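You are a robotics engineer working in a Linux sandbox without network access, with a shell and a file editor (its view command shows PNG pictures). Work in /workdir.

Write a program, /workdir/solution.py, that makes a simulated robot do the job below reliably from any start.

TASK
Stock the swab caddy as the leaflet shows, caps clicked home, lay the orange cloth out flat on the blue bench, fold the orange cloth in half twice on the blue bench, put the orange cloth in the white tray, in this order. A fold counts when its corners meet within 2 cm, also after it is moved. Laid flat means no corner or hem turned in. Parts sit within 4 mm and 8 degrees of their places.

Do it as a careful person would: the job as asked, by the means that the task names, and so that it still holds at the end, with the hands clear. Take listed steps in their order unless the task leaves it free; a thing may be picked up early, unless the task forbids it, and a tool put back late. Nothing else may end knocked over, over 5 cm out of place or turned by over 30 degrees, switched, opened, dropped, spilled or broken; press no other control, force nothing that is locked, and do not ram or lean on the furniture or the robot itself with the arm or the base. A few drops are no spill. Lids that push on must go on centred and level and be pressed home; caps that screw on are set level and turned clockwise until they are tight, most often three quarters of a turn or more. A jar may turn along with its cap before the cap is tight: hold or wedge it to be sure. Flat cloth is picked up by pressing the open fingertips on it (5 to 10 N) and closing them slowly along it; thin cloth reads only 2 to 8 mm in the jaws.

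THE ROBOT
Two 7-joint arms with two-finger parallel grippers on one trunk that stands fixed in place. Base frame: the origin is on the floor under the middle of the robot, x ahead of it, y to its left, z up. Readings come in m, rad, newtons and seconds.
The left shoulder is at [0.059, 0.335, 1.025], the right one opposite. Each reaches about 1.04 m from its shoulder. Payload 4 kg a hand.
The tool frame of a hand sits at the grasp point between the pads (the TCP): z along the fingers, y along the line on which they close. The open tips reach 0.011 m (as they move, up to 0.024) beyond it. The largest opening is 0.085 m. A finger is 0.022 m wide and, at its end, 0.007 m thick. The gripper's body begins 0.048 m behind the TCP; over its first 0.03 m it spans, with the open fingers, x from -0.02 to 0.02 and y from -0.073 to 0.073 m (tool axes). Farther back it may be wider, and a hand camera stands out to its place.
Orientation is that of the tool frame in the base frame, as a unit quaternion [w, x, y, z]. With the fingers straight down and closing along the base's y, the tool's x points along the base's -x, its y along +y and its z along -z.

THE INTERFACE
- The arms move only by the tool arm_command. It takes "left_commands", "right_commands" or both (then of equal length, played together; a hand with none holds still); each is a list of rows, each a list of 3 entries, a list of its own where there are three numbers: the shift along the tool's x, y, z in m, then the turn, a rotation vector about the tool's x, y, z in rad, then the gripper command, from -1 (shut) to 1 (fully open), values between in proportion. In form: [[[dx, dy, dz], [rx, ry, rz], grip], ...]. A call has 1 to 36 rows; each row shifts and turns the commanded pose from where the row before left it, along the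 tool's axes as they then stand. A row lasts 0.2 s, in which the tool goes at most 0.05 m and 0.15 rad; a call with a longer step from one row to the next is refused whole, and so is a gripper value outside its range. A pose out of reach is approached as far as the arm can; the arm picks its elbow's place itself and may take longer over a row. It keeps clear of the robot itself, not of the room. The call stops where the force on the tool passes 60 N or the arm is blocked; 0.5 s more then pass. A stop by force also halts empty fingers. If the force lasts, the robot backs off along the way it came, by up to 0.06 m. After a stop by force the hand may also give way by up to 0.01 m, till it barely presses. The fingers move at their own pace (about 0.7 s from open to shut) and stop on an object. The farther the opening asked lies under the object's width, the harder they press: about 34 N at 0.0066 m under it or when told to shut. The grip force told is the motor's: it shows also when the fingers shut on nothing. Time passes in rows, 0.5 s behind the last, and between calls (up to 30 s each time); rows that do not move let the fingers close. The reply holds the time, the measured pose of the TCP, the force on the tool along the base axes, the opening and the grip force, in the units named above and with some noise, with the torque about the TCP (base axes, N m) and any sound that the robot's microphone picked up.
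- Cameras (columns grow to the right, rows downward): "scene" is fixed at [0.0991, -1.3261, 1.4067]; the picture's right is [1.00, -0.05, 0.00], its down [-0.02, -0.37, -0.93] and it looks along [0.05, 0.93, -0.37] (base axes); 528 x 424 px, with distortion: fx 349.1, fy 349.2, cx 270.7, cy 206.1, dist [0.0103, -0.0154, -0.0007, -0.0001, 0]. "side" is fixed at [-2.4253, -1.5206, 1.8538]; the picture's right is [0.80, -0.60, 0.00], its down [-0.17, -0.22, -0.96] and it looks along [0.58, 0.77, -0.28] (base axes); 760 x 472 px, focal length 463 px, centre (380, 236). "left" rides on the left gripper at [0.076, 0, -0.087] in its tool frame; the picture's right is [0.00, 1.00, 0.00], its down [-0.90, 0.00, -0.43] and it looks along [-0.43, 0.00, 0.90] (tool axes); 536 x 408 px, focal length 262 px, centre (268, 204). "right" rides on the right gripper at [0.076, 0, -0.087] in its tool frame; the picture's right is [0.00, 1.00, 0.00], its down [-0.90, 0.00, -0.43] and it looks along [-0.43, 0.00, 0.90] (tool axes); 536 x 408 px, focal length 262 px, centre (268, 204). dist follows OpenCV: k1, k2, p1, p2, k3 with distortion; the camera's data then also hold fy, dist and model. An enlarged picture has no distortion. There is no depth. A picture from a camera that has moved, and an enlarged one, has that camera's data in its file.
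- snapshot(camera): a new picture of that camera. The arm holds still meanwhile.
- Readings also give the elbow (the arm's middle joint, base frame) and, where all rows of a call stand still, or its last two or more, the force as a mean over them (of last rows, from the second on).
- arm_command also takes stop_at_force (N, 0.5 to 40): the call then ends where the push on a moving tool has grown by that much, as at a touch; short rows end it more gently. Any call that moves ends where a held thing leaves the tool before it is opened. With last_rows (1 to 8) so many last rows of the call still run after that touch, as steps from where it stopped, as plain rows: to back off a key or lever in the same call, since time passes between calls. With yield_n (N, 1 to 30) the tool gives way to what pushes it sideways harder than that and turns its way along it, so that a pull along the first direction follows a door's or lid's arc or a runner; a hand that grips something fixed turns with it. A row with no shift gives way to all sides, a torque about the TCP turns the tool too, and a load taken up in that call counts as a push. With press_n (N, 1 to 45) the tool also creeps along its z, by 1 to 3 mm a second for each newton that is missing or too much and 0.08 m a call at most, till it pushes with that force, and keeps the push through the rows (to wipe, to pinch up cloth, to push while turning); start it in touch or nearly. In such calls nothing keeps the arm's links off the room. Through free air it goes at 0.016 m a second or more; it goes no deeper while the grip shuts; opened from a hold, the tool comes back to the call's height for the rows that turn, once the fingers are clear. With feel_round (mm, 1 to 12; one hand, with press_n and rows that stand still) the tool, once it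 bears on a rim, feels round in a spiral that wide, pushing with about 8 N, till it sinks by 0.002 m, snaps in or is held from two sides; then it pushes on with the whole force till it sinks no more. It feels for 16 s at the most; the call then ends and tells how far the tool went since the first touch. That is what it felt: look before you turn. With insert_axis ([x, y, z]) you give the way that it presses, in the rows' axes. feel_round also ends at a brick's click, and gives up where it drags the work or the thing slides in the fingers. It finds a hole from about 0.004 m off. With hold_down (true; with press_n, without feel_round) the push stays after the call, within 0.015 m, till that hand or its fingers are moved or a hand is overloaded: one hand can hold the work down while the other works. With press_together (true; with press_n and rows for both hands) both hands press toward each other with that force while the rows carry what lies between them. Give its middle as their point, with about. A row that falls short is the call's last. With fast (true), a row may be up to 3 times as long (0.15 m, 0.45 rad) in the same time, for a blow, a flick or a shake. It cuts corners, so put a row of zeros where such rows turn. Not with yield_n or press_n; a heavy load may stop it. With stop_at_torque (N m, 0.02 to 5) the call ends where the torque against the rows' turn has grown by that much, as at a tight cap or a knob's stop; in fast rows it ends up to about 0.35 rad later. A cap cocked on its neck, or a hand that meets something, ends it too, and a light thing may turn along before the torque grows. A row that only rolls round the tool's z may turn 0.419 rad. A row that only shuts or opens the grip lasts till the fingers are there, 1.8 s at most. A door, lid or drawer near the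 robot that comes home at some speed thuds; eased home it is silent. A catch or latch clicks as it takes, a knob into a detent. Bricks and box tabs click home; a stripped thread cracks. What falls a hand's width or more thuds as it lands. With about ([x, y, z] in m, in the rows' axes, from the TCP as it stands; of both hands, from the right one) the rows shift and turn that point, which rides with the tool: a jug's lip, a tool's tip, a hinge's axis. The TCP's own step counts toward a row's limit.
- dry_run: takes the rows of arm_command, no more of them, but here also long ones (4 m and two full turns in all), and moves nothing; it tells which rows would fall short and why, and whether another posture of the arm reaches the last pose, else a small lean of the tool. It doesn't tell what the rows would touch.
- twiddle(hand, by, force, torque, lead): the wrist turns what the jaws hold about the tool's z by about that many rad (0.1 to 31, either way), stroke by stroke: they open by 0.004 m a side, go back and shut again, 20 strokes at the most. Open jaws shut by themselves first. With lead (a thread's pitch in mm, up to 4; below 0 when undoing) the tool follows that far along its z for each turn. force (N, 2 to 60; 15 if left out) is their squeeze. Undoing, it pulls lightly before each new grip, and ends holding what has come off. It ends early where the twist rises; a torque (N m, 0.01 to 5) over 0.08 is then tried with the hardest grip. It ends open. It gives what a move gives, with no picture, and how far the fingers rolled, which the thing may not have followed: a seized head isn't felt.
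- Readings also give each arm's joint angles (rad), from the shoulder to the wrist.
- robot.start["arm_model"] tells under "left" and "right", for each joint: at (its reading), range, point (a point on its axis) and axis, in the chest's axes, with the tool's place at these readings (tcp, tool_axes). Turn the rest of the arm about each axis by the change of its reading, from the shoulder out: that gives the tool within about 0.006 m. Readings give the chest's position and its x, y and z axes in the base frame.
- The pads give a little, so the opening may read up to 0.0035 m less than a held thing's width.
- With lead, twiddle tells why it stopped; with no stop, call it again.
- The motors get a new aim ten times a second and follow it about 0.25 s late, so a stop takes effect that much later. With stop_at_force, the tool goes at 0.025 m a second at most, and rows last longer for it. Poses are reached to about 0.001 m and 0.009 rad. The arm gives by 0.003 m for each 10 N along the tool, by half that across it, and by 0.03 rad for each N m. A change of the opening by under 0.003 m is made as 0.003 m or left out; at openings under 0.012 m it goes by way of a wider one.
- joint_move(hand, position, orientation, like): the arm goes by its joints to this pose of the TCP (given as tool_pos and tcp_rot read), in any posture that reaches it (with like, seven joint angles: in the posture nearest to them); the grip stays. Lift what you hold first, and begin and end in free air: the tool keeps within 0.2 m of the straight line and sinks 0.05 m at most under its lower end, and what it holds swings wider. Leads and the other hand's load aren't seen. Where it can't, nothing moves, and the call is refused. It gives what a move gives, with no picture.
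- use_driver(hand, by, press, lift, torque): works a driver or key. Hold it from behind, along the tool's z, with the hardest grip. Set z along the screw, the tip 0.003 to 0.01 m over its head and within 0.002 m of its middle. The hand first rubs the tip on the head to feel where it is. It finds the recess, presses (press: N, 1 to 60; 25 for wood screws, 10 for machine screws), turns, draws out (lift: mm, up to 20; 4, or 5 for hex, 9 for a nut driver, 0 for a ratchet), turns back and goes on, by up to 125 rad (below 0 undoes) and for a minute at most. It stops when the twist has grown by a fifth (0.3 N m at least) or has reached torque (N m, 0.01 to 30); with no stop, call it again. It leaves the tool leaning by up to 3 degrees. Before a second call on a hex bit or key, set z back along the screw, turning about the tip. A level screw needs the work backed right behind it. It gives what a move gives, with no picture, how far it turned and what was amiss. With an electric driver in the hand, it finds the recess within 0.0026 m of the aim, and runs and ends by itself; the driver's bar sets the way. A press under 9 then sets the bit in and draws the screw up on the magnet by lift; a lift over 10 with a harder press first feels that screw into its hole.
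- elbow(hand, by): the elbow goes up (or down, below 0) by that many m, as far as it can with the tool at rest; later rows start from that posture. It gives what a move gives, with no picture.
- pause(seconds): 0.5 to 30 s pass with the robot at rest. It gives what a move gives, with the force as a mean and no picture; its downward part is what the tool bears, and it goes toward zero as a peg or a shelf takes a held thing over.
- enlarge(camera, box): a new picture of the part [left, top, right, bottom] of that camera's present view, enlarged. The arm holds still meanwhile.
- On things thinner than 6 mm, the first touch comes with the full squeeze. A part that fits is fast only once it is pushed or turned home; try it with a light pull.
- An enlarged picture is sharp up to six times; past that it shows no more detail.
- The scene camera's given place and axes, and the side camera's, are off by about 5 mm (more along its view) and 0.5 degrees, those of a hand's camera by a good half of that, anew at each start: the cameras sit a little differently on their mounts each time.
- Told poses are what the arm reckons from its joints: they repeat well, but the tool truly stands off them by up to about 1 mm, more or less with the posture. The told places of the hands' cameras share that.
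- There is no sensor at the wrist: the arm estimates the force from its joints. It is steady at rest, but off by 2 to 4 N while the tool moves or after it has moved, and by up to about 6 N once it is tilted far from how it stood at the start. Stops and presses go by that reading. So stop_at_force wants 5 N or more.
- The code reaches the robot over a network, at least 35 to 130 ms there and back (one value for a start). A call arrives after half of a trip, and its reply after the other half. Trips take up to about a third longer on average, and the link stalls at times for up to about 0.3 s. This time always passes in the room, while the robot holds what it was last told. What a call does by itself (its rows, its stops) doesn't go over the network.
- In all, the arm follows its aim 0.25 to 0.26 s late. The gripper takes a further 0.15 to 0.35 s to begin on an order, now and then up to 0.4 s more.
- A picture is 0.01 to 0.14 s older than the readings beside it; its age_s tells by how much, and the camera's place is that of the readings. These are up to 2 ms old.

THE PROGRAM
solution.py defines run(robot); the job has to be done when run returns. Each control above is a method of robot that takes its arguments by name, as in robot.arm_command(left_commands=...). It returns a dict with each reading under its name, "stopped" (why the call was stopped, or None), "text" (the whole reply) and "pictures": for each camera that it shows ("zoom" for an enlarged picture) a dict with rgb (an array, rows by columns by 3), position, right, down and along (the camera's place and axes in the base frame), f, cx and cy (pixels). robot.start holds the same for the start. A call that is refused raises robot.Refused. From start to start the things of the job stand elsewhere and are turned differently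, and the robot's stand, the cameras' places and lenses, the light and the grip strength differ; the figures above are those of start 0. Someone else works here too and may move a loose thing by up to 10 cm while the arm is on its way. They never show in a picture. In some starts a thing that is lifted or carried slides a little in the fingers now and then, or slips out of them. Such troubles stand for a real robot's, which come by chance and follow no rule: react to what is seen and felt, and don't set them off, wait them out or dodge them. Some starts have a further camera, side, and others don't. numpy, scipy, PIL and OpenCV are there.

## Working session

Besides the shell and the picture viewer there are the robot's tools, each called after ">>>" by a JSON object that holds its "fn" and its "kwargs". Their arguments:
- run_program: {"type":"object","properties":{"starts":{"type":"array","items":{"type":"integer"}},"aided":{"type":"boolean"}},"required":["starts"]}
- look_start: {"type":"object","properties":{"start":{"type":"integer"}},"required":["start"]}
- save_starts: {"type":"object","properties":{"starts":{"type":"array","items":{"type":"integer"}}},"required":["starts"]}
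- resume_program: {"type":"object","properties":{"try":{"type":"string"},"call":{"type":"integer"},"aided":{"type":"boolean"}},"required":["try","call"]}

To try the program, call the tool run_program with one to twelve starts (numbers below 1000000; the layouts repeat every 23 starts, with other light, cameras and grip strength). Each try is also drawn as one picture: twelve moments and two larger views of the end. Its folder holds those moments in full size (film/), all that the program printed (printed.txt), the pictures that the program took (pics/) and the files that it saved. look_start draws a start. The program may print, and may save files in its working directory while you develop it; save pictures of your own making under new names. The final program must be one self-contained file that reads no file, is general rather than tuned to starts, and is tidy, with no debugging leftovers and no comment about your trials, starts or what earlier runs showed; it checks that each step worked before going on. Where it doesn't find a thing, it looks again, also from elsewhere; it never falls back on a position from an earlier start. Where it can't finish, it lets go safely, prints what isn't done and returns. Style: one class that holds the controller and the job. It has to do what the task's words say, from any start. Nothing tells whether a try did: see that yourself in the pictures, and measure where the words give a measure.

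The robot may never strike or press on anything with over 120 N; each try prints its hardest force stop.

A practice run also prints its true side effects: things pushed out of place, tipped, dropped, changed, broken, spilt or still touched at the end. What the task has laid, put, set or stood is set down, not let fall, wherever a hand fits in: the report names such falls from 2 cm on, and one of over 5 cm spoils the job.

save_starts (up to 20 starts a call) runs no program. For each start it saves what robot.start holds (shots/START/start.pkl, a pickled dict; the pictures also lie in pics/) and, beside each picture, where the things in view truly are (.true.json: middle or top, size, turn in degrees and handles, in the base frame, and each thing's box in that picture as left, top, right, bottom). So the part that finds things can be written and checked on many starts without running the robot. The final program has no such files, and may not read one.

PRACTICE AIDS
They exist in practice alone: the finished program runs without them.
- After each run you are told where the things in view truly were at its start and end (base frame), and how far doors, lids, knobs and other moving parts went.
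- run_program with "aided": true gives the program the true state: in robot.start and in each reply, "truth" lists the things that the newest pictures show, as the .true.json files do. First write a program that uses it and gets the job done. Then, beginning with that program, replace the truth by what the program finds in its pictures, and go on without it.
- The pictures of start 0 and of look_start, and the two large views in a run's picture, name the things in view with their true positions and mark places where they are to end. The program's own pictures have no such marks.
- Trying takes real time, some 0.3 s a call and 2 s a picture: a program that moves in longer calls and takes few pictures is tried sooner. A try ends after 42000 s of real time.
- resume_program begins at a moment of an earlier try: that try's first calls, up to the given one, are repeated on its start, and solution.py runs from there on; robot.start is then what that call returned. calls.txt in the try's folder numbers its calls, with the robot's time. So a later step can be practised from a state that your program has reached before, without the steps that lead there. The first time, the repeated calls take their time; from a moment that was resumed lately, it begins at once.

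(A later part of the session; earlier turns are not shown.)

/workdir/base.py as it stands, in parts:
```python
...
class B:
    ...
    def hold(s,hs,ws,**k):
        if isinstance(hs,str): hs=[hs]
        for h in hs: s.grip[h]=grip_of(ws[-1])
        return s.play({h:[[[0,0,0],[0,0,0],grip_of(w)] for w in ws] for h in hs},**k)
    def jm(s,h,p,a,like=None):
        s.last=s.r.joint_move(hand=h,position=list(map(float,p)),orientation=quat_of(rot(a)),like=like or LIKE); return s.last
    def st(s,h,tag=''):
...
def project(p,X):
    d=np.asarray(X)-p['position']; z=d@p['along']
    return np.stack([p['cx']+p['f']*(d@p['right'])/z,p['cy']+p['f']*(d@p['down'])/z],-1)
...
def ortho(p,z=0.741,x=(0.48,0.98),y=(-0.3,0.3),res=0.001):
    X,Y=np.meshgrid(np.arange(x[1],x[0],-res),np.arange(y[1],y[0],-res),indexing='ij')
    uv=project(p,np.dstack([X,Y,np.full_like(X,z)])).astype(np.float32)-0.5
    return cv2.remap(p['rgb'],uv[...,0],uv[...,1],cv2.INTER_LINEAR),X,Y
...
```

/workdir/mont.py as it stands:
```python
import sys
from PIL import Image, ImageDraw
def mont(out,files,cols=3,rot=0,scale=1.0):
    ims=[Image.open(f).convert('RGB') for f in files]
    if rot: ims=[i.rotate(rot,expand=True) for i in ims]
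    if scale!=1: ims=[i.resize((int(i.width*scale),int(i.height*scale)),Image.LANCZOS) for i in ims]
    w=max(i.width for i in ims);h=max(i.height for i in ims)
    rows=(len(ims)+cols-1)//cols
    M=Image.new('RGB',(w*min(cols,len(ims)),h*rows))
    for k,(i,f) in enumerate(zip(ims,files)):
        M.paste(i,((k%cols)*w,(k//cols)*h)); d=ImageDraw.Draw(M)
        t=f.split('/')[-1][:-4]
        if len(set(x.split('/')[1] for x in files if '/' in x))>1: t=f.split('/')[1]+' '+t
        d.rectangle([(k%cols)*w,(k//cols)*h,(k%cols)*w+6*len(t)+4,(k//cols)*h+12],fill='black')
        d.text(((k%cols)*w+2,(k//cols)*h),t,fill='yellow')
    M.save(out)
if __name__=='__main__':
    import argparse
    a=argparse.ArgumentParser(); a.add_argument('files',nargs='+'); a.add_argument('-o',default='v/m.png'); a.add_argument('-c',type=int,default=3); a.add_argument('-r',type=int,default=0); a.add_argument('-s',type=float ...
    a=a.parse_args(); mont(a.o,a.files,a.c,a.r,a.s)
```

```bash
cd /workdir; for s in 0 5 6 7 8 9 10 11; do echo "== $s: $(grep -hE 'MOVED|LOST|FALLEN|MISSING|thud|INHAND|^gap' runs/021_start$s/printed.txt | sed -E 's/INHAND (swab |test strip |test |alcohol |inspection |die |spray )/ /; s/^gap ([-0-9.]+).*/g\1/; s/ +/ /g' | cut -c1-60 | tr '\n' ' ')"; done; grep -v "stops so far" runs/021_start8/printed.txt | sed -n '/STEP 5/,/STEP 6/p' | cut -c1-170
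```

```text
== 0:  tube [ 0. -0.3 0.1] 0 g-0.0006  tube [-0.1 -0.2 0.4] 1 g0.0002  swab [ 0.6 -0.3 0.2] 1 g0.0000  swab [ 0.7 0.3 -0.4] 4 g0.0004  spray [-0.7 -0.3 -0.7] 0 g0.0005  cap [0. 0.9 0.6] 0 g0.0008  torch [-0.3 -0.8 0. ] 1 g-0.0001  vial [0.8 0.3 0.1] 0 g0.0265 g0.0003  brush [ 0. -0.4 0.5] 0 g-0.0003 
== 5:  tube [-0.3 -0.2 -0. ] 0 g-0.0003  tube [ 0.5 -0.4 -0. ] 0 g0.0000  swab [-0.7 -0.2 0.5] 1 g-0.0006  swab [-0. -0.2 1. ] 4 g0.0003  spray [-1.1 0.5 -0.1] 0 g-0.0003  cap [1. 0.4 0.6] 0 g0.0109 g0.0008  torch [ 0.9 -0.4 0.5] 1 g-0.0002  vial [ 0.5 -0.1 -0.1] 1 g0.0000  brush [ 0.9 -0.7 -0.8] 0 g0.0271 g0.0002 
== 6:  tube [-0.8 -0.3 0.1] 0 g0.0000  tube [ 0.1 0.1 -0.1] 0 g0.0000  swab [-0.8 0.5 -0.1] 1 g-0.0002  swab [-0.2 0. 1.2] 4 g-0.0005  spray [-0.8 0.3 -0.9] 1 g0.0007  cap [ 0.1 -0.4 0.6] 0 g0.0106 g0.0018  torch [ 1.1 -1. -1.2] 1 g0.0008  vial [-0.5 -0.2 0.4] 1 g-0.0008  brush [ 1.1 -0.1 -1.3] 0 g0.0013 
== 7:  tube [0.2 0.9 0.5] 1 g-0.0007  tube [-0.5 0.1 0.5] 0 g-0.0001  swab [-1.4 0.4 1.6] 1 g-0.0004  swab [0.2 1. 1. ] 4 g-0.0004  spray [-0.2 1. 0.8] 0 g-0.0007  cap [0.1 0.5 0.6] 0 g0.0104 g0.0012  torch [ 0.2 0.5 -0.4] 1 g-0.0001  vial [-0.2 0.8 -0.9] 0 g0.0003  brush [ 2.7 1.5 -0.8] 0 g0.0284 g0.0003 
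== 8:  tube [-1.4 0.3 -0.1] 1 g-0.0002  tube [ 0.1 -0.5 2.4] 1 g0.0233 g-0.0022  swab [0.4 0.1 0.6] 1 g0.0000  swab [-0.7 0.5 1.1] 5 g-0.0003  spray [ 0.7 -0.5 -1.8] 1 g0.0009 MOVED before grasp FALLEN  torch [-1.2 0.4 -0.6] 1 g0.0003  vial [ 0.1 0.1 -0.4] 0 g0.0004  brush [-0.5 0.2 -0.2] 0 g0.0001 
== 9:  tube [ 0.1 -1.7 -1.6] 1 g0.0010  tube [ 0. -1.8 -0.5] 0 g0.0259 g0.0003  swab [ 0.3 -1. 0.1] 1 g0.0005  swab [-0.8 -1. 0.9] 2 g0.0000  spray [ 1. -1.4 -0.9] 0 g0.0251 g0.0009  cap [-0.6 -1.4 0. ] 0 g0.0109 g0.0014  torch [-0.9 -1.5 -0.9] 1 g0.0009  vial [-0.7 -0.7 -0.2] 2 g-0.0002  brush [-1.6 -0.5 -2.9] 0 g0.0024 
== 10:  tube [-0.8 0.2 0.9] 0 g-0.0010  tube [0.4 0.3 0.6] 1 g-0.0005  swab [ 0.4 0.5 -0.1] 1 g0.0003  swab [ 0.6 0.8 -0.5] 3 g0.0005  spray [ 0.1 0.4 -0.3] 1 g0.0004  cap [ 0.4 0.5 -0.2] 0 g0.0118 g0.0016  torch [ 0.5 -0.1 -0.4] 1 g0.0005  vial [-0.5 -0.7 -0.3] 2 g-0.0001  brush [ 1.3 -0.3 -1.4] 1 g0.0286 g0.0010 
== 11:  tube [ 1.2 0.4 -0.4] 0 g0.0252 g0.0002  tube [ 0. 0.2 -0. ] 1 g-0.0001  swab [-0. -0.2 0.4] 2 g0.0002  swab [0.5 0.8 0.9] 5 g-0.0002  spray [-0.2 0.2 -0.9] 1 g0.0006  cap [0.3 0.3 0.7] 0 g0.0112 g0.0008  torch [-0.5 0.1 0.2] 1 g0.0001  vial [-0.5 0.3 0.7] 1 g-0.0002  brush [ 0. -0.2 0.5] 0 g-0.0005 
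STEP 5 spray cap [0.686, 0.307, 0.762] 0 caddy [0.81, 0.282, 0.765] -92.0
plan [ -0.667  20.    -20.      0.      0.007   0.015]
MOVED before grasp
STEP 5 spray cap [0.681, 0.384, 0.762] 180 caddy [0.81, 0.282, 0.765] -92.0
FALLEN
STEP 6 inspection torch [0.684, 0.245, 0.79] 0 caddy [0.81, 0.282, 0.765] -92.0
```

```bash
cd /workdir && grep -v "stops so far" runs/021_start8/printed.txt | sed -n '/STEP 1/,/STEP 5/p' | cut -c1-150 | head -60; grep -n -m1 -B3 "stops so far" runs/021_start8/printed.txt | cut -c1-200; grep -h "^STEP" runs/021_start9/printed.txt runs/021_start11/printed.txt; cd runs/021_start8; python3 ../../mont.py -o ../../v/m.png -c 4 -s 0.75 s1a_hole.png s5a_over.png s5a_top.png s5a_pre.png s5b_over.png end.png cal1.png cal4.png
```

```text
STEP 1 swab tube [0.6, 0.325, 0.785] 0 caddy [0.81, 0.29, 0.765] -90.0
plan [ 0.    20.     0.     0.     0.02   0.011]
grasp left t 46.9 [0.5953, 0.325, 0.8222] F [1.5, -0.5, -0.7] op 0.0168 42.6 q [-0.1  0.6 -0.2  1.9  0.4  0.3 -0.4]
above left t 51.8 [0.8196, 0.2595, 0.8673] F [-1.5, -1.7, -1.0] op 0.0168 42.2 q [ 0.   1.  -0.3  0.8  0.4  1.  -0.3]
INHAND swab tube [ 0.1 -0.5  2.4] 1
   | stopped in row 6 (left hand): the force on the tool changed by as much as was asked; the commanded pose now lies on the row's line
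gap 0.0233 [0.6, -0.3, -0.7]
   | the left tool went since the first touch: [-0.0025, -0.0075, -0.0001]
FELT left t 72.3 [0.8173, 0.2522, 0.8265] F [5.0, -3.8, 4.1] op 0.0168 43.0 q [ 0.   1.1 -0.3  0.9  0.4  0.8 -0.3]
gap -0.0022
STEP 2 test swab [0.598, 0.256, 0.786] 5 caddy [0.809, 0.282, 0.765] -92.0
plan [ 0.    20.     0.     0.     0.015  0.017]
grasp left t 82.2 [0.5938, 0.2564, 0.8277] F [-0.5, -1.3, -1.7] op 0.0181 42.3 q [ 0.1  0.6 -0.1  1.9  0.4  0.3 -0.5]
above left t 86.7 [0.8184, 0.2979, 0.9211] F [-0.4, 0.5, -2.0] op 0.0181 43.1 q [-0.   1.  -0.3  0.8  0.3  1.1 -0.2]
INHAND test swab [0.4 0.1 0.6] 1
   | stopped in row 17 (left hand): the force on the tool changed by as much as was asked; the commanded pose now lies on the row's lin
gap 0.0000 [0.5, -1.9, -0.7]
pressed left t 91.9 [0.8213, 0.2976, 0.853] F [-2.1, -1.2, 7.9] op 0.0181 42.7 q [-0.   1.  -0.3  0.9  0.3  0.9 -0.2]
   | heard: snap
pressed left t 93.3 [0.8223, 0.2977, 0.8514] F [-2.8, -0.4, 16.6] op 0.0181 43.0 q [-0.   1.  -0.3  0.9  0.3  0.9 -0.2]
eased left t 94.6 [0.8194, 0.2975, 0.8521] F [2.1, 0.1, -1.6] op 0.0181 42.7 q [-0.   1.  -0.2  0.9  0.3  0.9 -0.2]
STEP 3 test swab [0.6, 0.201, 0.786] 5 caddy [0.809, 0.282, 0.765] -92.0
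plan [ 0.    20.     0.     0.     0.024  0.011]
grasp left t 103.7 [0.5958, 0.2009, 0.8272] F [1.6, -1.3, -1.1] op 0.0181 43.1 q [ 0.2  0.6 -0.1  1.8  0.4  0.4 -0.6]
above left t 108.2 [0.8175, 0.2515, 0.9216] F [1.0, -2.3, -0.3] op 0.0181 43.0 q [ 0.   1.  -0.2  0.8  0.3  1.1 -0.2]
INHAND test swab [-0.7  0.5  1.1] 5
   | stopped in row 17 (left hand): the force on the tool changed by as much as was asked; the commanded pose now lies on the row's lin
gap -0.0003 [0.2, -0.7, 0.5]
pressed left t 113.6 [0.8196, 0.2518, 0.8528] F [0.3, -0.5, 8.0] op 0.0181 43.3 q [ 0.   1.  -0.2  0.9  0.3  0.9 -0.3]
pressed left t 115.0 [0.82, 0.2515, 0.8524] F [-5.4, 0.5, 18.6] op 0.0181 42.3 q [ 0.   1.  -0.2  0.9  0.3  0.9 -0.3]
pressed left t 116.3 [0.8212, 0.2514, 0.8518] F [-8.0, -0.1, 28.6] op 0.0181 43.2 q [ 0.   1.  -0.2  0.9  0.3  0.9 -0.3]
   | heard: snap
   | stopped in row 4 (left hand): the arm was blocked; the commanded pose is now the measured one
pressed left t 118.2 [0.824, 0.2513, 0.8492] F [-2.9, -1.5, 3.0] op 0.0181 42.2 q [ 0.1  1.  -0.2  0.9  0.3  0.8 -0.3]
eased left t 120.4 [0.8227, 0.2515, 0.888] F [-0.9, -2.1, -1.2] op 0.0181 42.5 q [ 0.   1.  -0.2  0.9  0.3  0.9 -0.3]
STEP 4 alcohol spray [0.687, 0.37, 0.799] 0 caddy [0.81, 0.282, 0.765] -92.0
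plan [ -0.333  20.      0.    -10.      0.018   0.01 ]
grasp left t 131.7 [0.6828, 0.3704, 0.8213] F [0.0, -0.8, -0.8] op 0.036 42.5 q [-0.2  0.8 -0.2  1.6  0.3  0.5 -0.1]
above left t 135.8 [0.8085, 0.3512, 0.8663] F [-0.1, -2.2, -0.3] op 0.036 42.2 q [-0.2  1.  -0.3  0.9  0.2  0.9  0.1]
INHAND alcohol spray [ 0.7 -0.5 -1.8] 1
   | stopped in row 10 (left hand): the force on the tool changed by as much as was asked; the commanded pose now lies on the row's lin
gap 0.0009 [1.1, 0.5, 0.7]
STEP 5 spray cap [0.686, 0.307, 0.762] 0 caddy [0.81, 0.282, 0.765] -92.0
47-pressed left t 115.0 [0.82, 0.2515, 0.8524] F [-5.4, 0.5, 18.6] op 0.0181 42.3 q [ 0.   1.  -0.2  0.9  0.3  0.9 -0.3]
48-pressed left t 116.3 [0.8212, 0.2514, 0.8518] F [-8.0, -0.1, 28.6] op 0.0181 43.2 q [ 0.   1.  -0.2  0.9  0.3  0.9 -0.3]
49-   | heard: snap
50:   | stops so far: 1
STEP 0 swab tube [0.6, 0.375, 0.785] 0 caddy [0.81, 0.29, 0.765] -90.0
STEP 1 swab tube [0.6, 0.324, 0.785] 0 caddy [0.81, 0.289, 0.765] -90.0
STEP 2 test swab [0.599, 0.256, 0.786] 4 caddy [0.81, 0.289, 0.765] -90.0
STEP 3 test swab [0.603, 0.201, 0.786] 4 caddy [0.81, 0.288, 0.765] -90.0
STEP 4 alcohol spray [0.684, 0.372, 0.799] 0 caddy [0.81, 0.288, 0.765] -89.0
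STEP 5 spray cap [0.683, 0.304, 0.762] 0 caddy [0.807, 0.28, 0.765] -90.0
STEP 6 inspection torch [0.683, 0.241, 0.79] 0 caddy [0.807, 0.28, 0.765] -90.0
STEP 7 test strip vial [0.731, 0.321, 0.776] 0 caddy [0.807, 0.28, 0.765] -90.0
STEP 8 die brush [0.686, 0.182, 0.754] 90 caddy [0.807, 0.28, 0.765] -90.0
STEP 0 swab tube [0.6, 0.375, 0.785] 0 caddy [0.81, 0.29, 0.765] -90.0
STEP 1 swab tube [0.596, 0.329, 0.785] 0 caddy [0.805, 0.29, 0.765] -91.0
STEP 2 test swab [0.594, 0.261, 0.786] 5 caddy [0.805, 0.29, 0.765] -91.0
STEP 3 test swab [0.596, 0.207, 0.786] 5 caddy [0.805, 0.289, 0.765] -91.0
STEP 4 alcohol spray [0.682, 0.376, 0.799] 0 caddy [0.805, 0.289, 0.765] -91.0
STEP 5 spray cap [0.681, 0.313, 0.762] 0 caddy [0.805, 0.289, 0.765] -91.0
STEP 6 inspection torch [0.68, 0.251, 0.79] 0 caddy [0.805, 0.289, 0.765] -91.0
STEP 7 test strip vial [0.729, 0.33, 0.776] 0 caddy [0.805, 0.289, 0.765] -91.0
STEP 8 die brush [0.682, 0.191, 0.754] 90 caddy [0.805, 0.289, 0.765] -91.0
```

View /workdir/v/m.png

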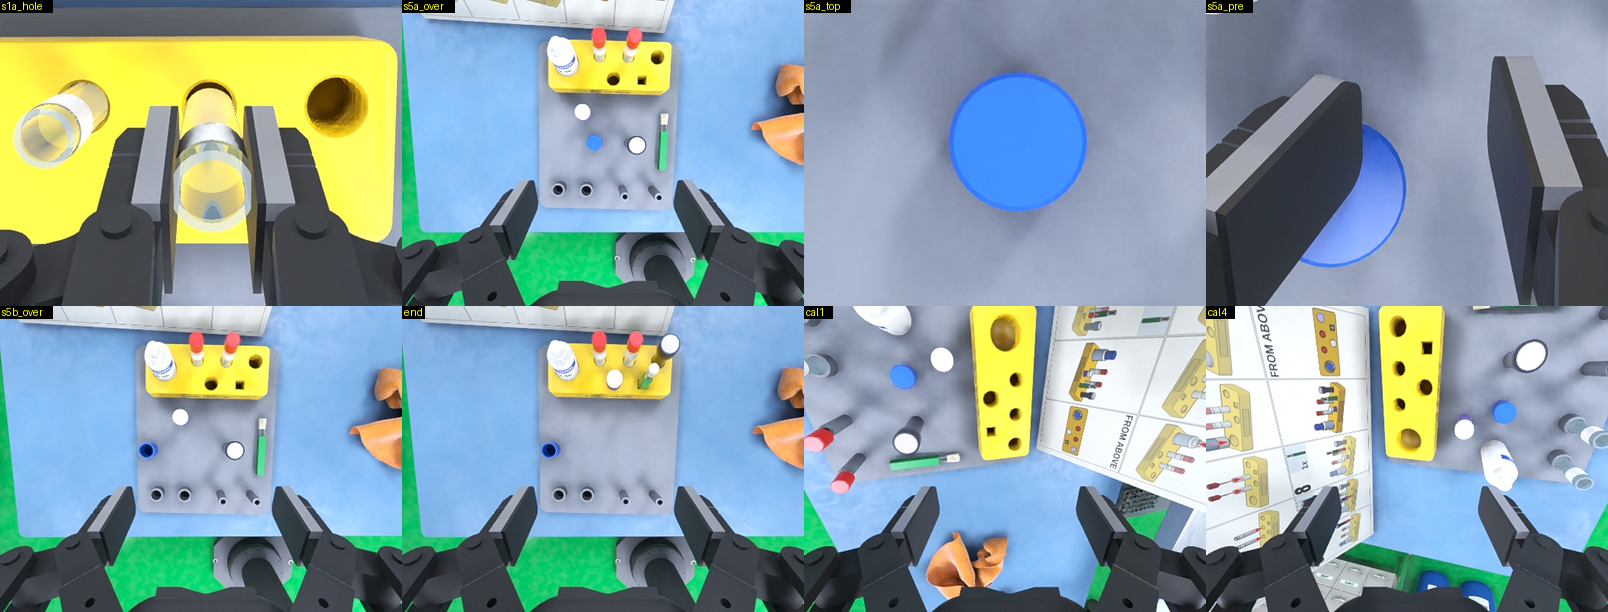

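```bash
cd /workdir && python3 - <<'E'
import cv2,numpy as np
rows=[]
for s in [0,5,6,7,8,9,10,11]:
    d=f'runs/021_start{s}/'
    r=[cv2.imread(d+'over.png')[30:300,140:400]]
    r[0]=cv2.resize(r[0],(212,220))
    for n in ['s0a_top','s2a_top','s4a_top','s6a_top','s7a_top','s2a_hole','s8a_hole']:
        im=cv2.imread(d+n+'.png'); H,W=im.shape[:2]; im=im[:,(W-H)//2:(W+H)//2]; r.append(cv2.resize(im,(220,220),interpolation=cv2.INTER_AREA))
    rows.append(np.hstack(r))
cv2.imwrite('v/m.png',np.vstack(rows[:6]))
E
```

```text
(no output)
```

View /workdir/v/m.png

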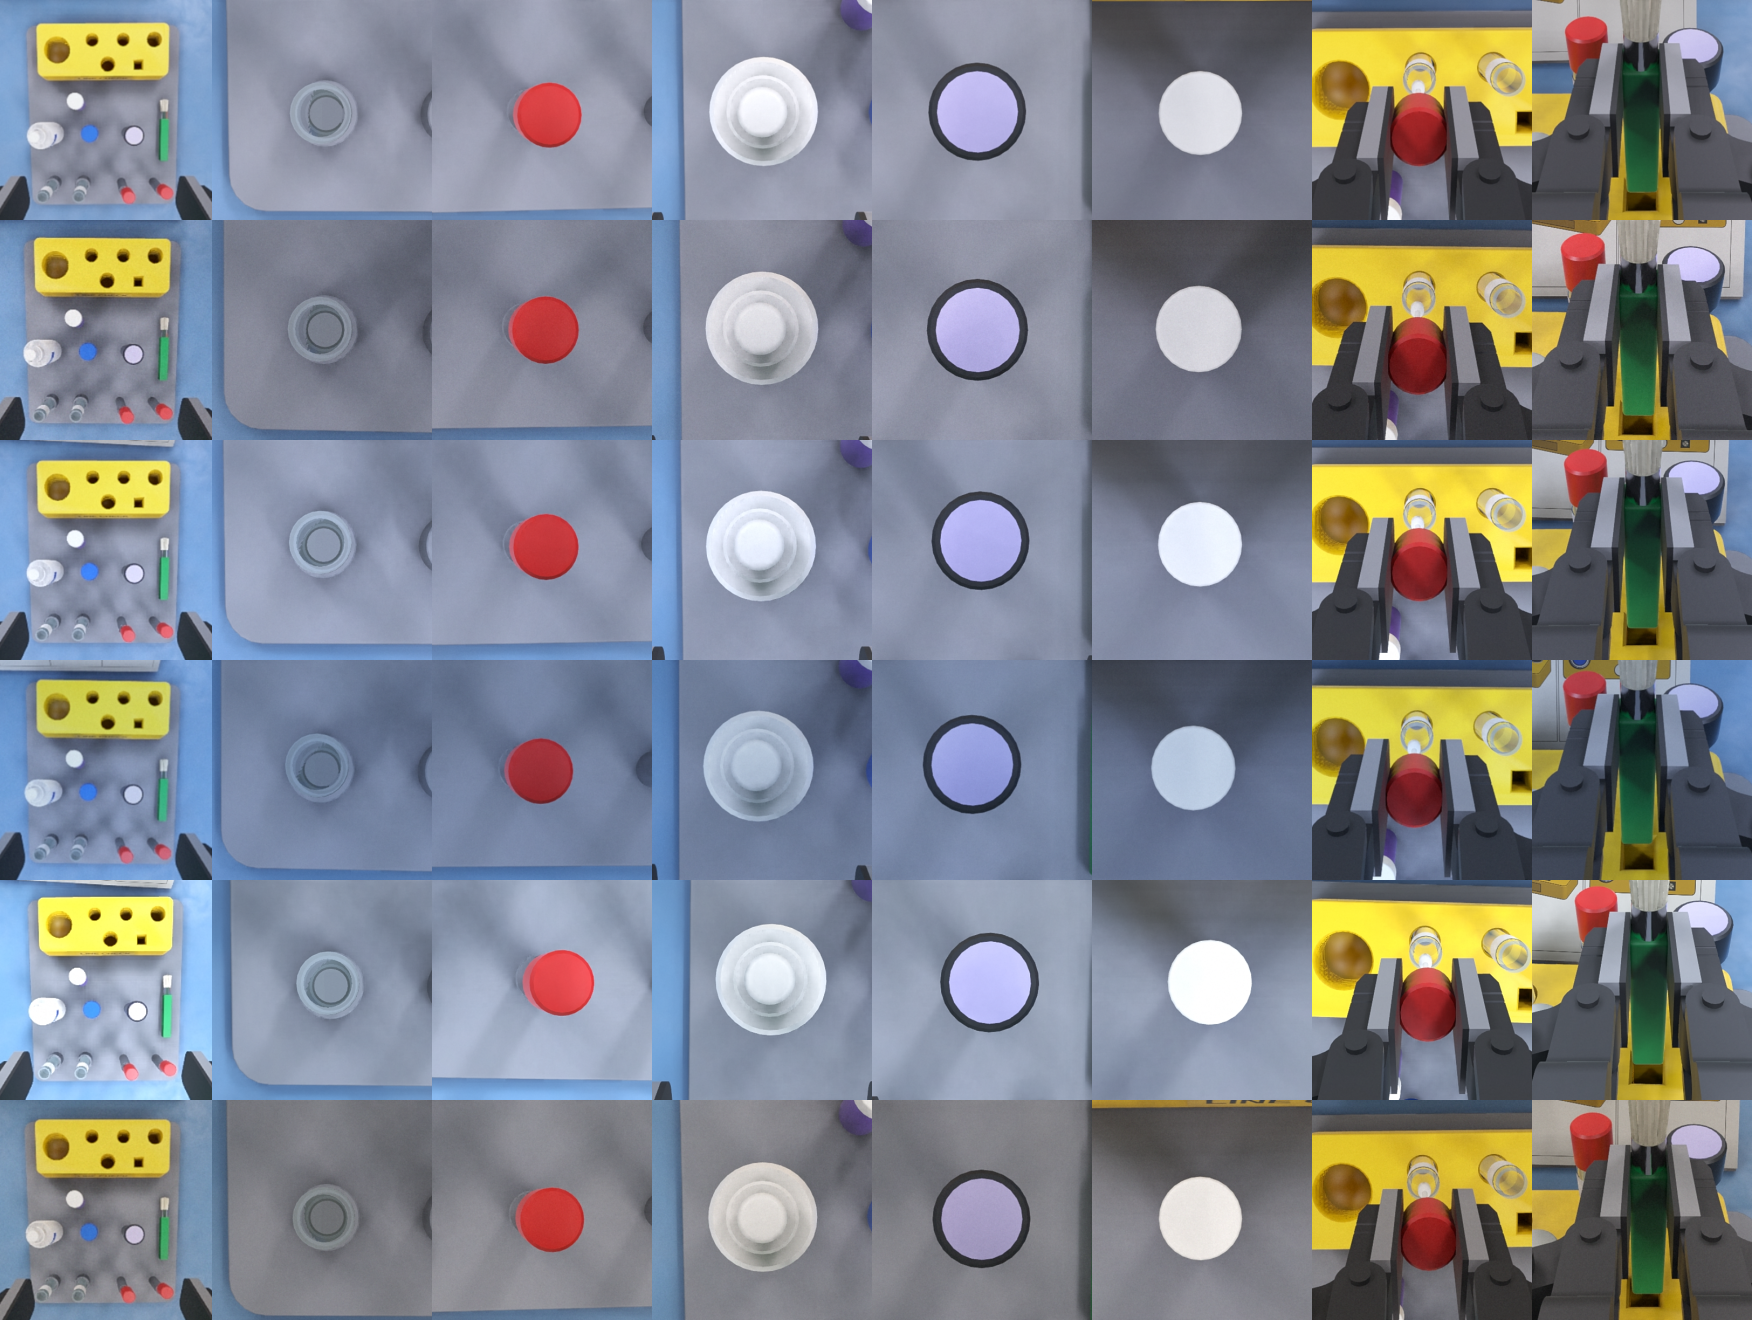

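```bash
cd /workdir && cat > m2.py <<'E'
from base import *
p,r=pickle.load(open('runs/003_start0/b4.pkl','rb'))
p3,r=pickle.load(open('runs/003_start0/b3.pkl','rb'))
out=[]
for (pp,x,y,rr) in [(p,0.6,0.325,0.0085),(p,0.599,0.258,0.009),(p,0.685,0.375,0.018),(p3,0.685,0.375,0.012),(p,0.685,0.25,0.012),(p,0.733,0.33,0.011)]:
    c=np.array([x+0.002,y-0.001]); d=pp['position'][:2]-c; d/=np.linalg.norm(d); s=np.array([-d[1],d[0]])
    U,Z=np.meshgrid(np.arange(-0.025,0.025,0.0002),np.arange(0.12,-0.005,-0.0002))
    X=np.dstack([c[0]+rr*d[0]+U*s[0],c[1]+rr*d[1]+U*s[1],0.748+Z]); uv=project(pp,X).astype(np.float32)-.5
    im=cv2.remap(pp['rgb'],uv[...,0],uv[...,1],cv2.INTER_LINEAR)[:,:,::-1].copy()
    for z in range(0,120,10):
        v=int((0.12-z/1000)/0.0002); cv2.line(im,(0,v),(30,v),(0,0,255)); cv2.line(im,(120,v),(130,v),(0,0,255)); cv2.putText(im,str(z),(0,v-2),0,0.45,(0,0,255))
    out.append(im)
p,r=pickle.load(open('runs/021_start0/s8a_top.pkl','rb'))
im,X,Y=ortho(p,0.757,(0.6335,0.7585),(0.165,0.215),0.0002); im=im[:625,:,::-1].copy()
for z in range(0,120,10):
    v=int((0.12-z/1000)/0.0002); cv2.line(im,(0,v),(30,v),(0,0,255)); cv2.putText(im,str(z),(0,v-2),0,0.45,(0,0,255))
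cv2.imwrite('v/m.png',np.hstack([o[:625] for o in out]+[im]))
E
python3 m2.py
```

```text
(no output)
```

View /workdir/v/m.png

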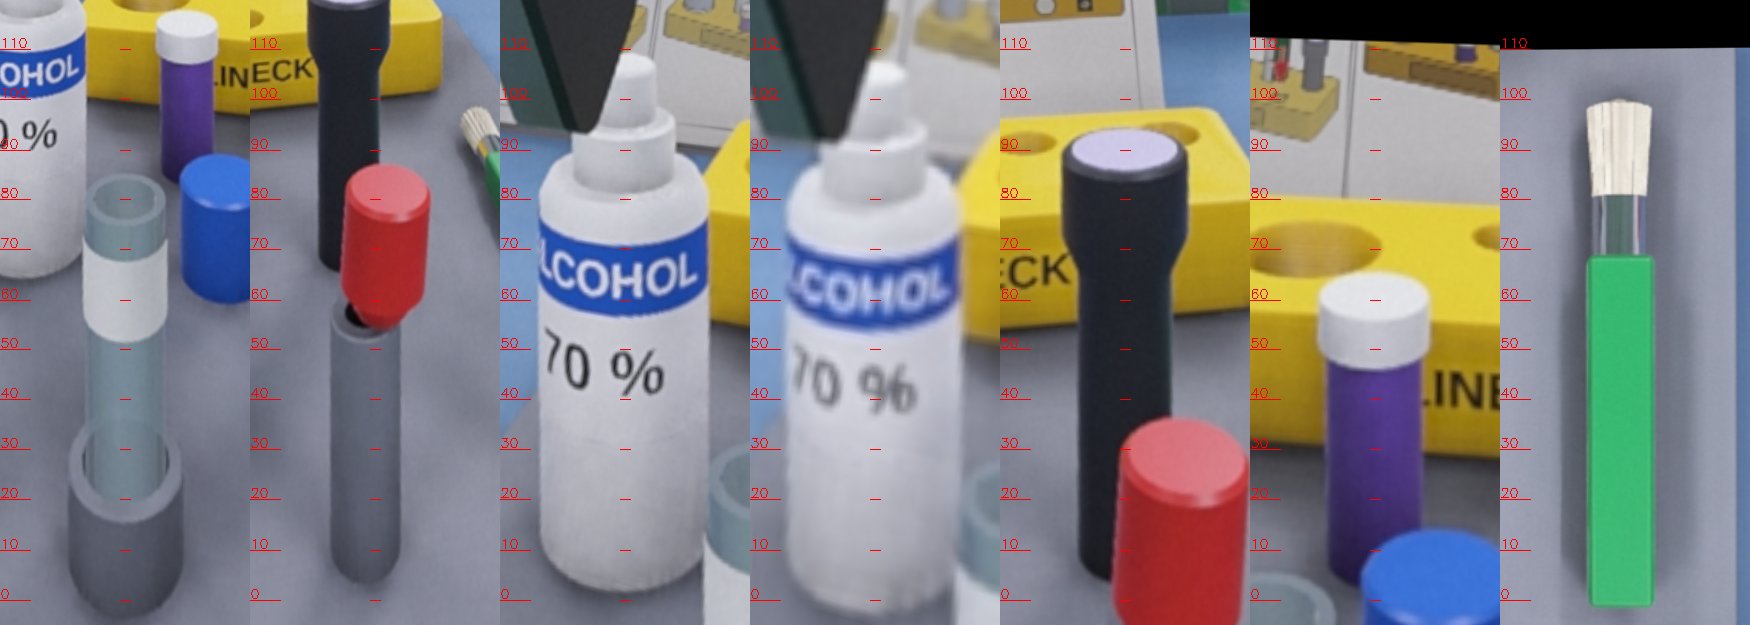

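```bash
cd /workdir && mkdir -p src && cat > src/vis.py <<'E'
import cv2
import numpy as np
from types import SimpleNamespace
from scipy import ndimage
from scipy.optimize import least_squares
from scipy.spatial.transform import Rotation

UP = np.array([0.0, 0.0, 1.0])

# The caddy in its own frame: x to its back, y to its left, origin in the middle of its top.
CADDY_HALF = (0.038, 0.098)
CADDY_HEIGHT = 0.034
HOLE_DEPTH = 0.028
BOARD_THICKNESS = 0.008
HOLES = {
    "spray": (0.0, 0.068, 0.0192),
    "left tube": (0.014, 0.016, 0.0096),
    "right tube": (0.014, -0.030, 0.0096),
    "torch": (0.014, -0.076, 0.011),
    "vial": (-0.021, -0.007, 0.011),
    "brush": (-0.022, -0.053, 0.0073),
}

# Each part along its axis, from its foot up. bands: (from, to, radius, colour, end shows);
# rims: (height, radius) of the circles seen from above; grasp: height and width of the hold.
PARTS = {
    "tube": SimpleNamespace(
        length=0.075, grasp=0.063, width=0.017, rims=[(0.075, 0.0082), (0.075, 0.0068)],
        bands=[(0.050, 0.066, 0.0085, "white", False)]),
    "swab": SimpleNamespace(
        length=0.076, grasp=0.068, width=0.018, rims=[(0.075, 0.009)],
        bands=[(0.056, 0.076, 0.009, "red", True)]),
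    "spray": SimpleNamespace(
        length=0.102, grasp=0.062, width=0.036, rims=[(0.074, 0.018), (0.088, 0.0113)],
        bands=[(0.0, 0.054, 0.018, "white", False), (0.069, 0.080, 0.017, "white", True)]),
    "cap": SimpleNamespace(
        length=0.029, grasp=0.020, width=0.027, rims=[(0.0285, 0.0134)],
        bands=[(0.0, 0.029, 0.0134, "blue", True)]),
    "torch": SimpleNamespace(
        length=0.085, grasp=0.074, width=0.027, rims=[(0.084, 0.0134), (0.085, 0.0113)],
        bands=[(0.0, 0.062, 0.010, "black", False), (0.066, 0.084, 0.0134, "black", False),
               (0.085, 0.085, 0.011, "white", True)]),
    "vial": SimpleNamespace(
        length=0.056, grasp=0.050, width=0.023, rims=[(0.0555, 0.0114)],
        bands=[(0.0, 0.044, 0.010, "purple", False), (0.045, 0.056, 0.0114, "white", True)]),
    "brush": SimpleNamespace(
        length=0.101, grasp=0.060, width=0.013, rims=[],
        bands=[(0.0, 0.070, 0.0065, "green", False), (0.082, 0.101, 0.006, "white", True)]),
}


def heading(degrees):
    angle = np.radians(degrees)
    return np.stack([np.cos(angle), np.sin(angle)], -1)


def bearing(vector):
    return float(np.degrees(np.arctan2(vector[1], vector[0])))


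def unit(vector):
    return vector / (np.linalg.norm(vector, axis=-1, keepdims=True) + 1e-12)


def at_height(xy, z):
    xy = np.asarray(xy, float)[..., :2]
    return np.concatenate([xy, np.broadcast_to(z, xy.shape[:-1])[..., None]], -1)


def ramp(value, low, high):
    return np.clip((value - low) / (high - low), 0.0, 1.0)


def view_of(picture, mount):
    """A picture with its camera's place, corrected by the mount's shift and turn."""
    axes = np.array([picture["right"], picture["down"], picture["along"]], float).T
    return SimpleNamespace(
        picture=picture, rgb=picture["rgb"], f=picture["f"], centre=np.array([picture["cx"], picture["cy"]]),
        position=np.array(picture["position"]) + axes @ mount[:3],
        axes=axes @ Rotation.from_rotvec(mount[3:]).as_matrix())


def project(view, points):
    local = (np.asarray(points) - view.position) @ view.axes
    return view.centre + view.f * local[..., :2] / np.maximum(local[..., 2:], 1e-3)


def on_plane(view, pixels, z):
    rays = at_height((np.asarray(pixels, float) - view.centre) / view.f, 1.0) @ view.axes.T
    return view.position + rays * ((z - view.position[2]) / rays[..., 2])[..., None]


def sample(view, image, points):
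    """The image's values where these points show; nan outside it."""
    pixels = project(view, points) - 0.5
    where = [pixels[..., 1], pixels[..., 0]]
    if image.ndim == 2:
        return ndimage.map_coordinates(image, where, np.float32, order=1, cval=np.nan)
    return np.stack([sample(view, image[..., c], points) for c in range(image.shape[2])], -1)


def colour_maps(rgb, grey):
    """How well each pixel fits each colour name, given the colour that grey has in the picture."""
    r, g, b = np.moveaxis(cv2.GaussianBlur(rgb.astype(np.float32), (0, 0), 0.7) / np.float32(grey) + 0.02, -1, 0)
    top = np.maximum(np.maximum(r, g), b)
    lit = ramp(top, 0.2, 0.35)
    return {
        "white": ramp(np.minimum(np.minimum(r, g), 1.15 * b), 1.08, 1.3),
        "black": ramp(top, 0.6, 0.4),
        "red": ramp((r - g) / r, 0.2, 0.4) * ramp((g - b) / r, 0.2, 0.1) * ramp((r - b) / r, 0.1, 0.3) * lit,
        "blue": ramp((b - r) / b, 0.48, 0.62) * ramp((b - g) / b, 0.15, 0.28) * lit,
        "purple": ramp((np.minimum(r, b) - g) / top, 0.05, 0.15) * ramp(b / r, 0.9, 1.1) * lit,
        "green": ramp((g - np.maximum(r, b)) / g, 0.1, 0.25) * lit,
    }


def yellow_mask(rgb):
    r, g, b = np.moveaxis(rgb.astype(np.float32) + 1, -1, 0)
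    return (np.minimum(r, g) - b > 0.25 * np.maximum(r, g)) & (g > 0.76 * r) & (r > 0.8 * g) & (g > 90)


def from_caddy(caddy, points):
    """Points of the caddy's frame in the base frame; caddy is (x, y, z, yaw in degrees)."""
    points = np.asarray(points, float)
    c, s = heading(caddy[3])
    return at_height(points[..., :2] @ np.array([[c, s], [-s, c]]) + caddy[:2], caddy[2])


def caddy_edges():
    """Points on the edges of the caddy's top, and the way out of the yellow at each."""
    points, normals = [], []
    for axis in (0, 1):
        for side in (-1, 1):
            normal = side * np.eye(2)[axis]
            along = np.eye(2)[1 - axis]
            for t in np.arange(0.012 - CADDY_HALF[1 - axis], CADDY_HALF[1 - axis] - 0.01, 0.004):
                points.append(normal * CADDY_HALF[axis] + along * t)
                normals.append(normal)
            for t in (-0.004, 0.0, 0.004):
                points.append(HOLES["brush"][:2] + normal * HOLES["brush"][2] + along * t)
                normals.append(-normal)
    for name, (x, y, radius) in HOLES.items():
        if name != "brush":
            ring = heading(np.arange(0, 360, 15))
            points.extend([x, y] + radius * ring)
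            normals.extend(-ring)
    return np.array(points), np.array(normals)


def rough_caddy(view, z):
    """The caddy's pose from the yellow patch that has its shape, or None."""
    labels, count = ndimage.label(cv2.morphologyEx(yellow_mask(view.rgb).astype(np.uint8), cv2.MORPH_CLOSE,
                                                   np.ones((5, 5))))
    best = None
    for label in range(1, count + 1):
        rows, columns = np.nonzero(labels == label)
        if len(rows) < 500:
            continue
        points = on_plane(view, np.c_[columns, rows] + 0.5, z)[:, :2]
        middle, (a, b), angle = cv2.minAreaRect(np.float32(points))
        misfit = abs(max(a, b) - 2 * CADDY_HALF[1]) + abs(min(a, b) - 2 * CADDY_HALF[0] - 0.01)
        if misfit < 0.06 and (best is None or misfit < best[0]):
            best = (misfit, np.array(middle), angle if a < b else angle + 90)
    if best is None:
        return None
    points, normals = caddy_edges()
    top = np.float32(yellow_mask(view.rgb)) * view.rgb[..., :2].sum(-1)
    top = cv2.GaussianBlur(ramp(top / np.percentile(top[top > 0], 70), 0.7, 0.95), (0, 0), 1.0)
    shifts = np.stack(np.meshgrid(*[np.arange(-0.014, 0.0141, 0.002)] * 2), -1).reshape(-1, 1, 2)
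    trials = []
    for yaw in best[2] + np.array([-4, -2, 0, 2, 4, 176, 178, 180, 182, 184]):
        pose = np.r_[best[1], z, (yaw + 180) % 360 - 180]
        inner, outer = (sample(view, top, from_caddy(pose, points + k * normals) + at_height(shifts, 0.0))
                        for k in (-0.0025, 0.0025))
        scores = np.nan_to_num(inner - outer).mean(1)
        trials.append((scores.max(), pose + np.r_[shifts[scores.argmax(), 0], 0, 0]))
    score, pose = max(trials, key=lambda trial: trial[0])
    return pose if score > 0.35 else None


def seen_caddy_edges(view, caddy, span):
    """Where the caddy's edges show in the picture: their indices and pixels."""
    points, normals = caddy_edges()
    steps = np.linspace(-span, span, 25)
    lines = from_caddy(caddy, points[:, None] + steps[:, None] * normals[:, None])
    colours = sample(view, view.rgb, lines)
    inner = sample(view, yellow_mask(view.rgb).astype(np.float32), lines[:, 0]) > 0.9
    away = np.linalg.norm(colours - colours[:, :3].mean(1, keepdims=True), axis=-1)
    slope = ndimage.gaussian_filter1d(np.nan_to_num(away), 1.5, axis=1, order=1, mode="nearest")
    slope *= np.exp(-0.5 * (steps / span) ** 2)
    weight = np.maximum(slope - 0.7 * slope.max(1, keepdims=True), 0) + 1e-9
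    offset = weight @ steps / weight.sum(1)
    good = inner & np.isfinite(away).all(1) & (np.nan_to_num(away).max(1) > 25) & (np.abs(offset) < 0.8 * span)
    return np.flatnonzero(good), project(view, from_caddy(caddy, points + offset[:, None] * normals))[good]


def fit_caddy(pictures, caddy, mount, calibrate=False):
    """The caddy's pose that fits the pictures' edges, and the share of its edges that agree.

    With calibrate, its height and the camera's mount are fitted too."""
    points, normals = caddy_edges()
    state = np.r_[caddy, mount]
    free = list(range(10)) if calibrate else [0, 1, 3]
    scale = np.r_[0.003, 0.003, 0.003, 1.0, [0.003] * 3, [0.005] * 3]

    def residuals(values):
        state[free] = values * scale[free]
        c, s = heading(state[3])
        misses = [0.1 * state[4:] / scale[4:]]
        for picture, (index, pixels) in zip(pictures, found):
            local = (on_plane(view_of(picture, state[4:]), pixels, state[2])[:, :2] - state[:2]) @ [[c, -s], [s, c]]
            misses.append(((local - points[index]) * normals[index]).sum(1) / 0.0005 / np.sqrt(len(points)))
        return np.concatenate(misses)

    for span in (0.007, 0.005, 0.003, 0.002):
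        found = [seen_caddy_edges(view_of(picture, state[4:]), state[:4], span) for picture in pictures]
        fit = least_squares(residuals, state[free] / scale[free], loss="soft_l1", f_scale=1 / np.sqrt(len(points)))
        misses = residuals(fit.x)[6:] * np.sqrt(len(points))
    return state[:4], state[4:], np.sum(np.abs(misses) < 2) / (len(points) * len(pictures))


def part_score(view, maps, kind, foot, axis):
    """How well the picture shows this part with its foot and axis so (arrays of trials)."""
    part = PARTS[kind]
    sight = unit(view.position - foot - part.grasp * axis)
    across = unit(np.cross(axis, sight + 1e-4))
    facing = np.cross(across, axis)
    upward = np.cross(sight, across)
    cosine = (axis * sight).sum(-1)
    sine = np.sqrt(np.maximum(1 - cosine ** 2, 0))
    total = weights = 0.0
    for low, high, radius, colour, shows in part.bands:
        def mean(points):
            return np.nan_to_num(sample(view, maps[colour], np.array(points))).mean(0)
        side = mean([foot + t * axis + radius * (c * across + s * facing)
                     for t in low + (high - low) * np.array([0.15, 0.5, 0.85]) for c, s in heading([55, 90, 125])])
        side_area = 2 * radius * (high - low) * sine
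        end_area = np.pi * radius ** 2 * np.maximum(cosine, 0) * shows
        end = mean([foot + high * axis + 0.75 * radius * (c * across + s * facing)
                    for c, s in heading(np.arange(0, 360, 45))]) if shows else 0.0
        outline = [foot + t * axis + radius * (c * across - s * np.sign(cosine + 1e-9)[:, None] * facing)
                   + 0.003 * (c * across + s * upward)
                   for t, angles in ((high, [0, 45, 90, 135, 180]), (low, [180, 225, 270, 315, 360]))
                   for c, s in heading(angles)]
        area = side_area + end_area + 1e-9
        total = total + np.sqrt(area) * ((side * side_area + end * end_area) / area - mean(outline))
        weights = weights + np.sqrt(area)
    return total / np.maximum(weights, 0.009), weights


def find_rim(view, kind, guess, span):
    """An upright part's foot from the circles at its top, and how clear they are."""
    ring = heading(np.arange(0, 360, 10))
    image = np.log(cv2.GaussianBlur(view.rgb.astype(np.float32), (0, 0), 0.8) + 20)
    best = np.array(guess, float)
    for reach, step in ((span, 0.0007), (0.0007, 0.00015)):
        ticks = np.arange(-reach, reach + 1e-6, step)
        feet = best + at_height(np.stack(np.meshgrid(ticks, ticks), -1).reshape(-1, 1, 2), 0.0)
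        score = 0.0
        for height, radius in PARTS[kind].rims:
            inner, outer = (sample(view, image, feet + at_height(ring * (radius + k), height)) for k in (-5e-4, 5e-4))
            contrast = np.linalg.norm(np.nan_to_num(inner - outer), axis=-1)
            score = score + np.sqrt(contrast).mean(1) / len(PARTS[kind].rims)
        best = feet[score.argmax(), 0]
        if step > 0.0005:
            usual = np.median(score)
    return best, score.max() - usual
E
cat > t_cal.py <<'E'
import sys,pickle,time; sys.path.insert(0,'src')
from vis import *
np.set_printoptions(precision=2,suppress=True,linewidth=170)
def ld(s,n): return pickle.load(open(f'runs/021_start{s}/{n}.pkl','rb'))
M={}
for s in [0,5,6,7,8,9,10,11]:
    t0=time.time()
    p,r=ld(s,'over'); c=rough_caddy(view_of(p,np.zeros(6)),0.782)
    P=[p]+[ld(s,'cal%d'%i)[0] for i in range(5)]
    c1,m,q=fit_caddy(P,c,np.zeros(6),True); M[s]=m
    print(s,'rough',(c[:2]-[.81,.29])*1000,c[3],'fit',(c1[:3]-[.81,.29,.782])*1000,'%.2f'%c1[3],'mount',m[:3]*1000,np.degrees(m[3:]),'q %.2f'%q,'%.1fs'%(time.time()-t0))
    E=[]
    for i,k in enumerate(['tube','tube','swab','swab','spray','cap','torch','vial']):
        p,r=ld(s,'s%da_top'%i); v=view_of(p,m); 
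        T=min([t for t in r['truth'] if 'foot_top_z' in t and k in t['name'] and t['size'][0]<0.05],key=lambda t:np.linalg.norm(t['centre'][:2]-v.position[:2]))
        f,q=find_rim(v,k,np.r_[T['centre'][:2],0.748]+[0.002,-0.002,0],0.008); E.append(np.r_[(f[:2]-T['centre'][:2])*1000,q])
    print('   ',' '.join('%4.1f,%4.1f(%.2f)'%tuple(e) for e in E))
    E=[]
    for n in ['s%da_over'%i for i in range(9)]+['end']:
        p,r=ld(s,n); T=[t for t in r['truth'] if t['name']=='swab caddy'][0]
        c=rough_caddy(view_of(p,m),c1[2])
        if c is None: E.append([99,99,0]); continue
        c,_,q=fit_caddy([p],c,m); E.append(np.r_[(c[:2]-T['centre'][:2])*1000,q])
    print('   ',' '.join('%4.1f,%4.1f(%.2f)'%tuple(e) for e in E))
pickle.dump(M,open('v/mounts.pkl','wb'))
E
python3 t_cal.py
```

```text
0 rough [-2.99  0.83] -0.18494415283203125 fit [ 0.03 -0.18  1.33] 0.21 mount [ 1.58  0.64 -2.69] [ 0.24 -0.09 -0.12] q 0.96 0.3s
     0.0,-0.3(0.25)  0.3,-0.3(0.34) -0.2,-3.2(0.89)  1.8,-1.5(0.86)  0.3,-0.1(0.34)  0.0,-0.3(0.68)  0.5,-0.5(1.02)  0.3,-0.3(0.90)
     0.4,-0.0(1.00)  0.3, 0.2(0.95)  0.1, 0.2(0.91)  0.1, 0.1(0.90)  0.3, 0.2(0.89)  0.1, 0.2(0.81)  0.8, 0.0(0.80) -0.4, 0.3(0.73) -0.8,-0.1(0.71) -0.5, 0.1(0.67)
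5 rough [3.8  1.12] 0.013628393411636353 fit [-1.86 -0.4   6.68] -0.54 mount [ 1.02  3.68 -1.34] [0.01 0.02 0.2 ] q 0.93 0.2s
    -2.9,-0.3(0.28) -2.9, 0.0(0.34) -3.1,-1.7(0.76) -0.9,-1.2(0.72) -2.2,-0.4(0.19) -3.3, 0.4(0.49) -3.4,-0.3(0.70) -2.6, 0.0(0.60)
    -2.3,-0.8(1.00) -2.7,-0.8(0.95) -2.8,-0.9(0.90) -2.5,-0.9(0.89) -2.2,-0.6(0.89) -2.5,-0.9(0.79) -2.7,-1.0(0.80) -2.6,-0.7(0.74) -2.9,-0.9(0.71) -2.7,-0.8(0.66)
6 rough [0.48 0.76] -0.1307220458984375 fit [-0.35 -0.55  1.69] -0.33 mount [ 1.24  4.13 -0.78] [ 0.3  -0.03  0.12] q 0.94 0.2s
    -0.8,-0.6(0.35) -0.8,-0.4(0.38) -1.5,-2.8(0.90)  1.8,-1.4(0.86) -1.0,-0.5(0.35) -0.8, 0.0(0.67) -0.3,-0.9(1.01) -0.6,-0.4(0.89)
    -0.2,-0.5(1.00) -0.0,-0.6(0.94) -0.2,-0.7(0.90) -0.5,-0.1(0.89) -0.3, 0.0(0.89) -0.6,-0.0(0.80) -0.5, 0.1(0.78) -0.2,-0.0(0.74) -0.2,-0.0(0.72) -0.1,-0.3(0.67)
7 rough [-0.38  3.12] -0.3915863037109375 fit [-1.87  0.04  3.39] -0.45 mount [ 1.06  5.22 -1.37] [0.43 0.3  0.04] q 0.94 0.2s
    -2.3, 0.2(0.26) -1.8, 0.1(0.33) -3.6,-1.4(0.88) -0.3,-0.2(0.84) -2.4, 1.0(0.27) -2.4, 1.1(0.62) -2.0, 0.9(0.98) -2.4, 0.7(0.83)
    -2.1, 0.2(0.99) -2.2, 0.3(0.95) -2.0, 0.4(0.90) -2.3, 0.2(0.89) -2.1, 0.0(0.90) -2.3, 0.1(0.80) -2.7, 0.1(0.80) -2.2, 0.0(0.75) -2.2, 0.5(0.69) -2.4, 0.6(0.62)
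8 rough [ 5.99 -1.69] -0.13525390625 fit [-3.   -0.06 12.52] 0.34 mount [-3.    8.46 -9.73] [-0.14  0.21 -0.06] q 0.86 0.2s
    -3.7, 1.8(0.37) -3.6,-0.4(0.35) -4.6,-3.3(0.58) -0.5, 0.0(0.59) -4.6,-0.9(0.16) -5.8,-0.0(0.43) -6.1, 0.5(0.60) -3.7, 0.7(0.38)
    -5.0,-0.2(0.98) -5.2, 0.2(0.93) -4.0,-0.2(0.89) -5.4, 0.1(0.89) -5.0, 0.0(0.89) -5.9, 0.0(0.80) -5.0, 0.2(0.81) -5.2, 0.3(0.74) -5.7,-0.1(0.71) -5.4, 0.2(0.67)
9 rough [-3.73  1.89] 0.08144835382699966 fit [0.46 2.3  3.43] -0.40 mount [-3.11 -0.42 -3.99] [0.32 0.17 0.67] q 0.95 0.2s
     0.0, 2.6(0.27) -0.2, 2.8(0.31) -0.5, 0.3(0.83)  2.4, 2.1(0.83) -0.3, 2.8(0.30)  0.0, 3.1(0.63)  0.0, 3.0(0.97)  0.0, 3.5(0.85)
     0.3, 2.3(1.00)  0.3, 2.4(0.95) -0.5, 2.4(0.89) -0.4, 3.0(0.90)  0.1, 2.3(0.89)  0.4, 2.9(0.80)  0.3, 2.9(0.80)  0.5, 3.0(0.75)  0.4, 3.2(0.70)  0.0, 2.8(0.64)
10 rough [ 4.23 -2.46] -0.185028076171875 fit [ 0.07 -0.86  2.32] 0.09 mount [-0.71 -1.81  4.15] [-0.5  -0.02 -0.31] q 0.94 0.2s
    -0.5,-0.4(0.34) -0.8,-0.3(0.34) -0.6,-2.0(0.89)  2.4,-2.1(0.87)  0.2,-0.6(0.27)  0.3,-0.7(0.66)  0.2,-1.7(1.00) -0.2,-0.5(0.86)
    -0.7,-0.5(1.00) -1.1,-0.9(0.95) -0.7,-0.6(0.90) -2.0,-0.5(0.90) -1.7,-0.6(0.89) -0.3,-0.5(0.80) -0.9,-0.4(0.80)  0.1,-0.9(0.74) -1.4,-0.9(0.71) -1.0,-0.2(0.67)
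11 rough [-4.12  1.6 ] -0.111541748046875 fit [-0.17  0.28  1.96] -0.09 mount [-0.2  -2.04 -1.25] [0.1  0.12 0.27] q 0.96 0.2s
    -0.5, 0.4(0.26) -0.6, 0.3(0.26) -1.5,-2.7(0.86)  3.0, 0.1(0.87) -0.6, 0.9(0.35) -0.5, 0.7(0.68) -0.6, 0.5(1.03) -0.2, 1.0(0.87)
    -0.2, 0.2(1.00) -0.2,-0.3(0.95) -0.3,-0.1(0.90) -0.6, 0.6(0.89) -0.5, 0.8(0.89)  0.3, 0.2(0.80) -0.1, 1.0(0.80) -0.2, 0.8(0.74) -0.2, 1.0(0.69) -0.1, 0.7(0.66)
```

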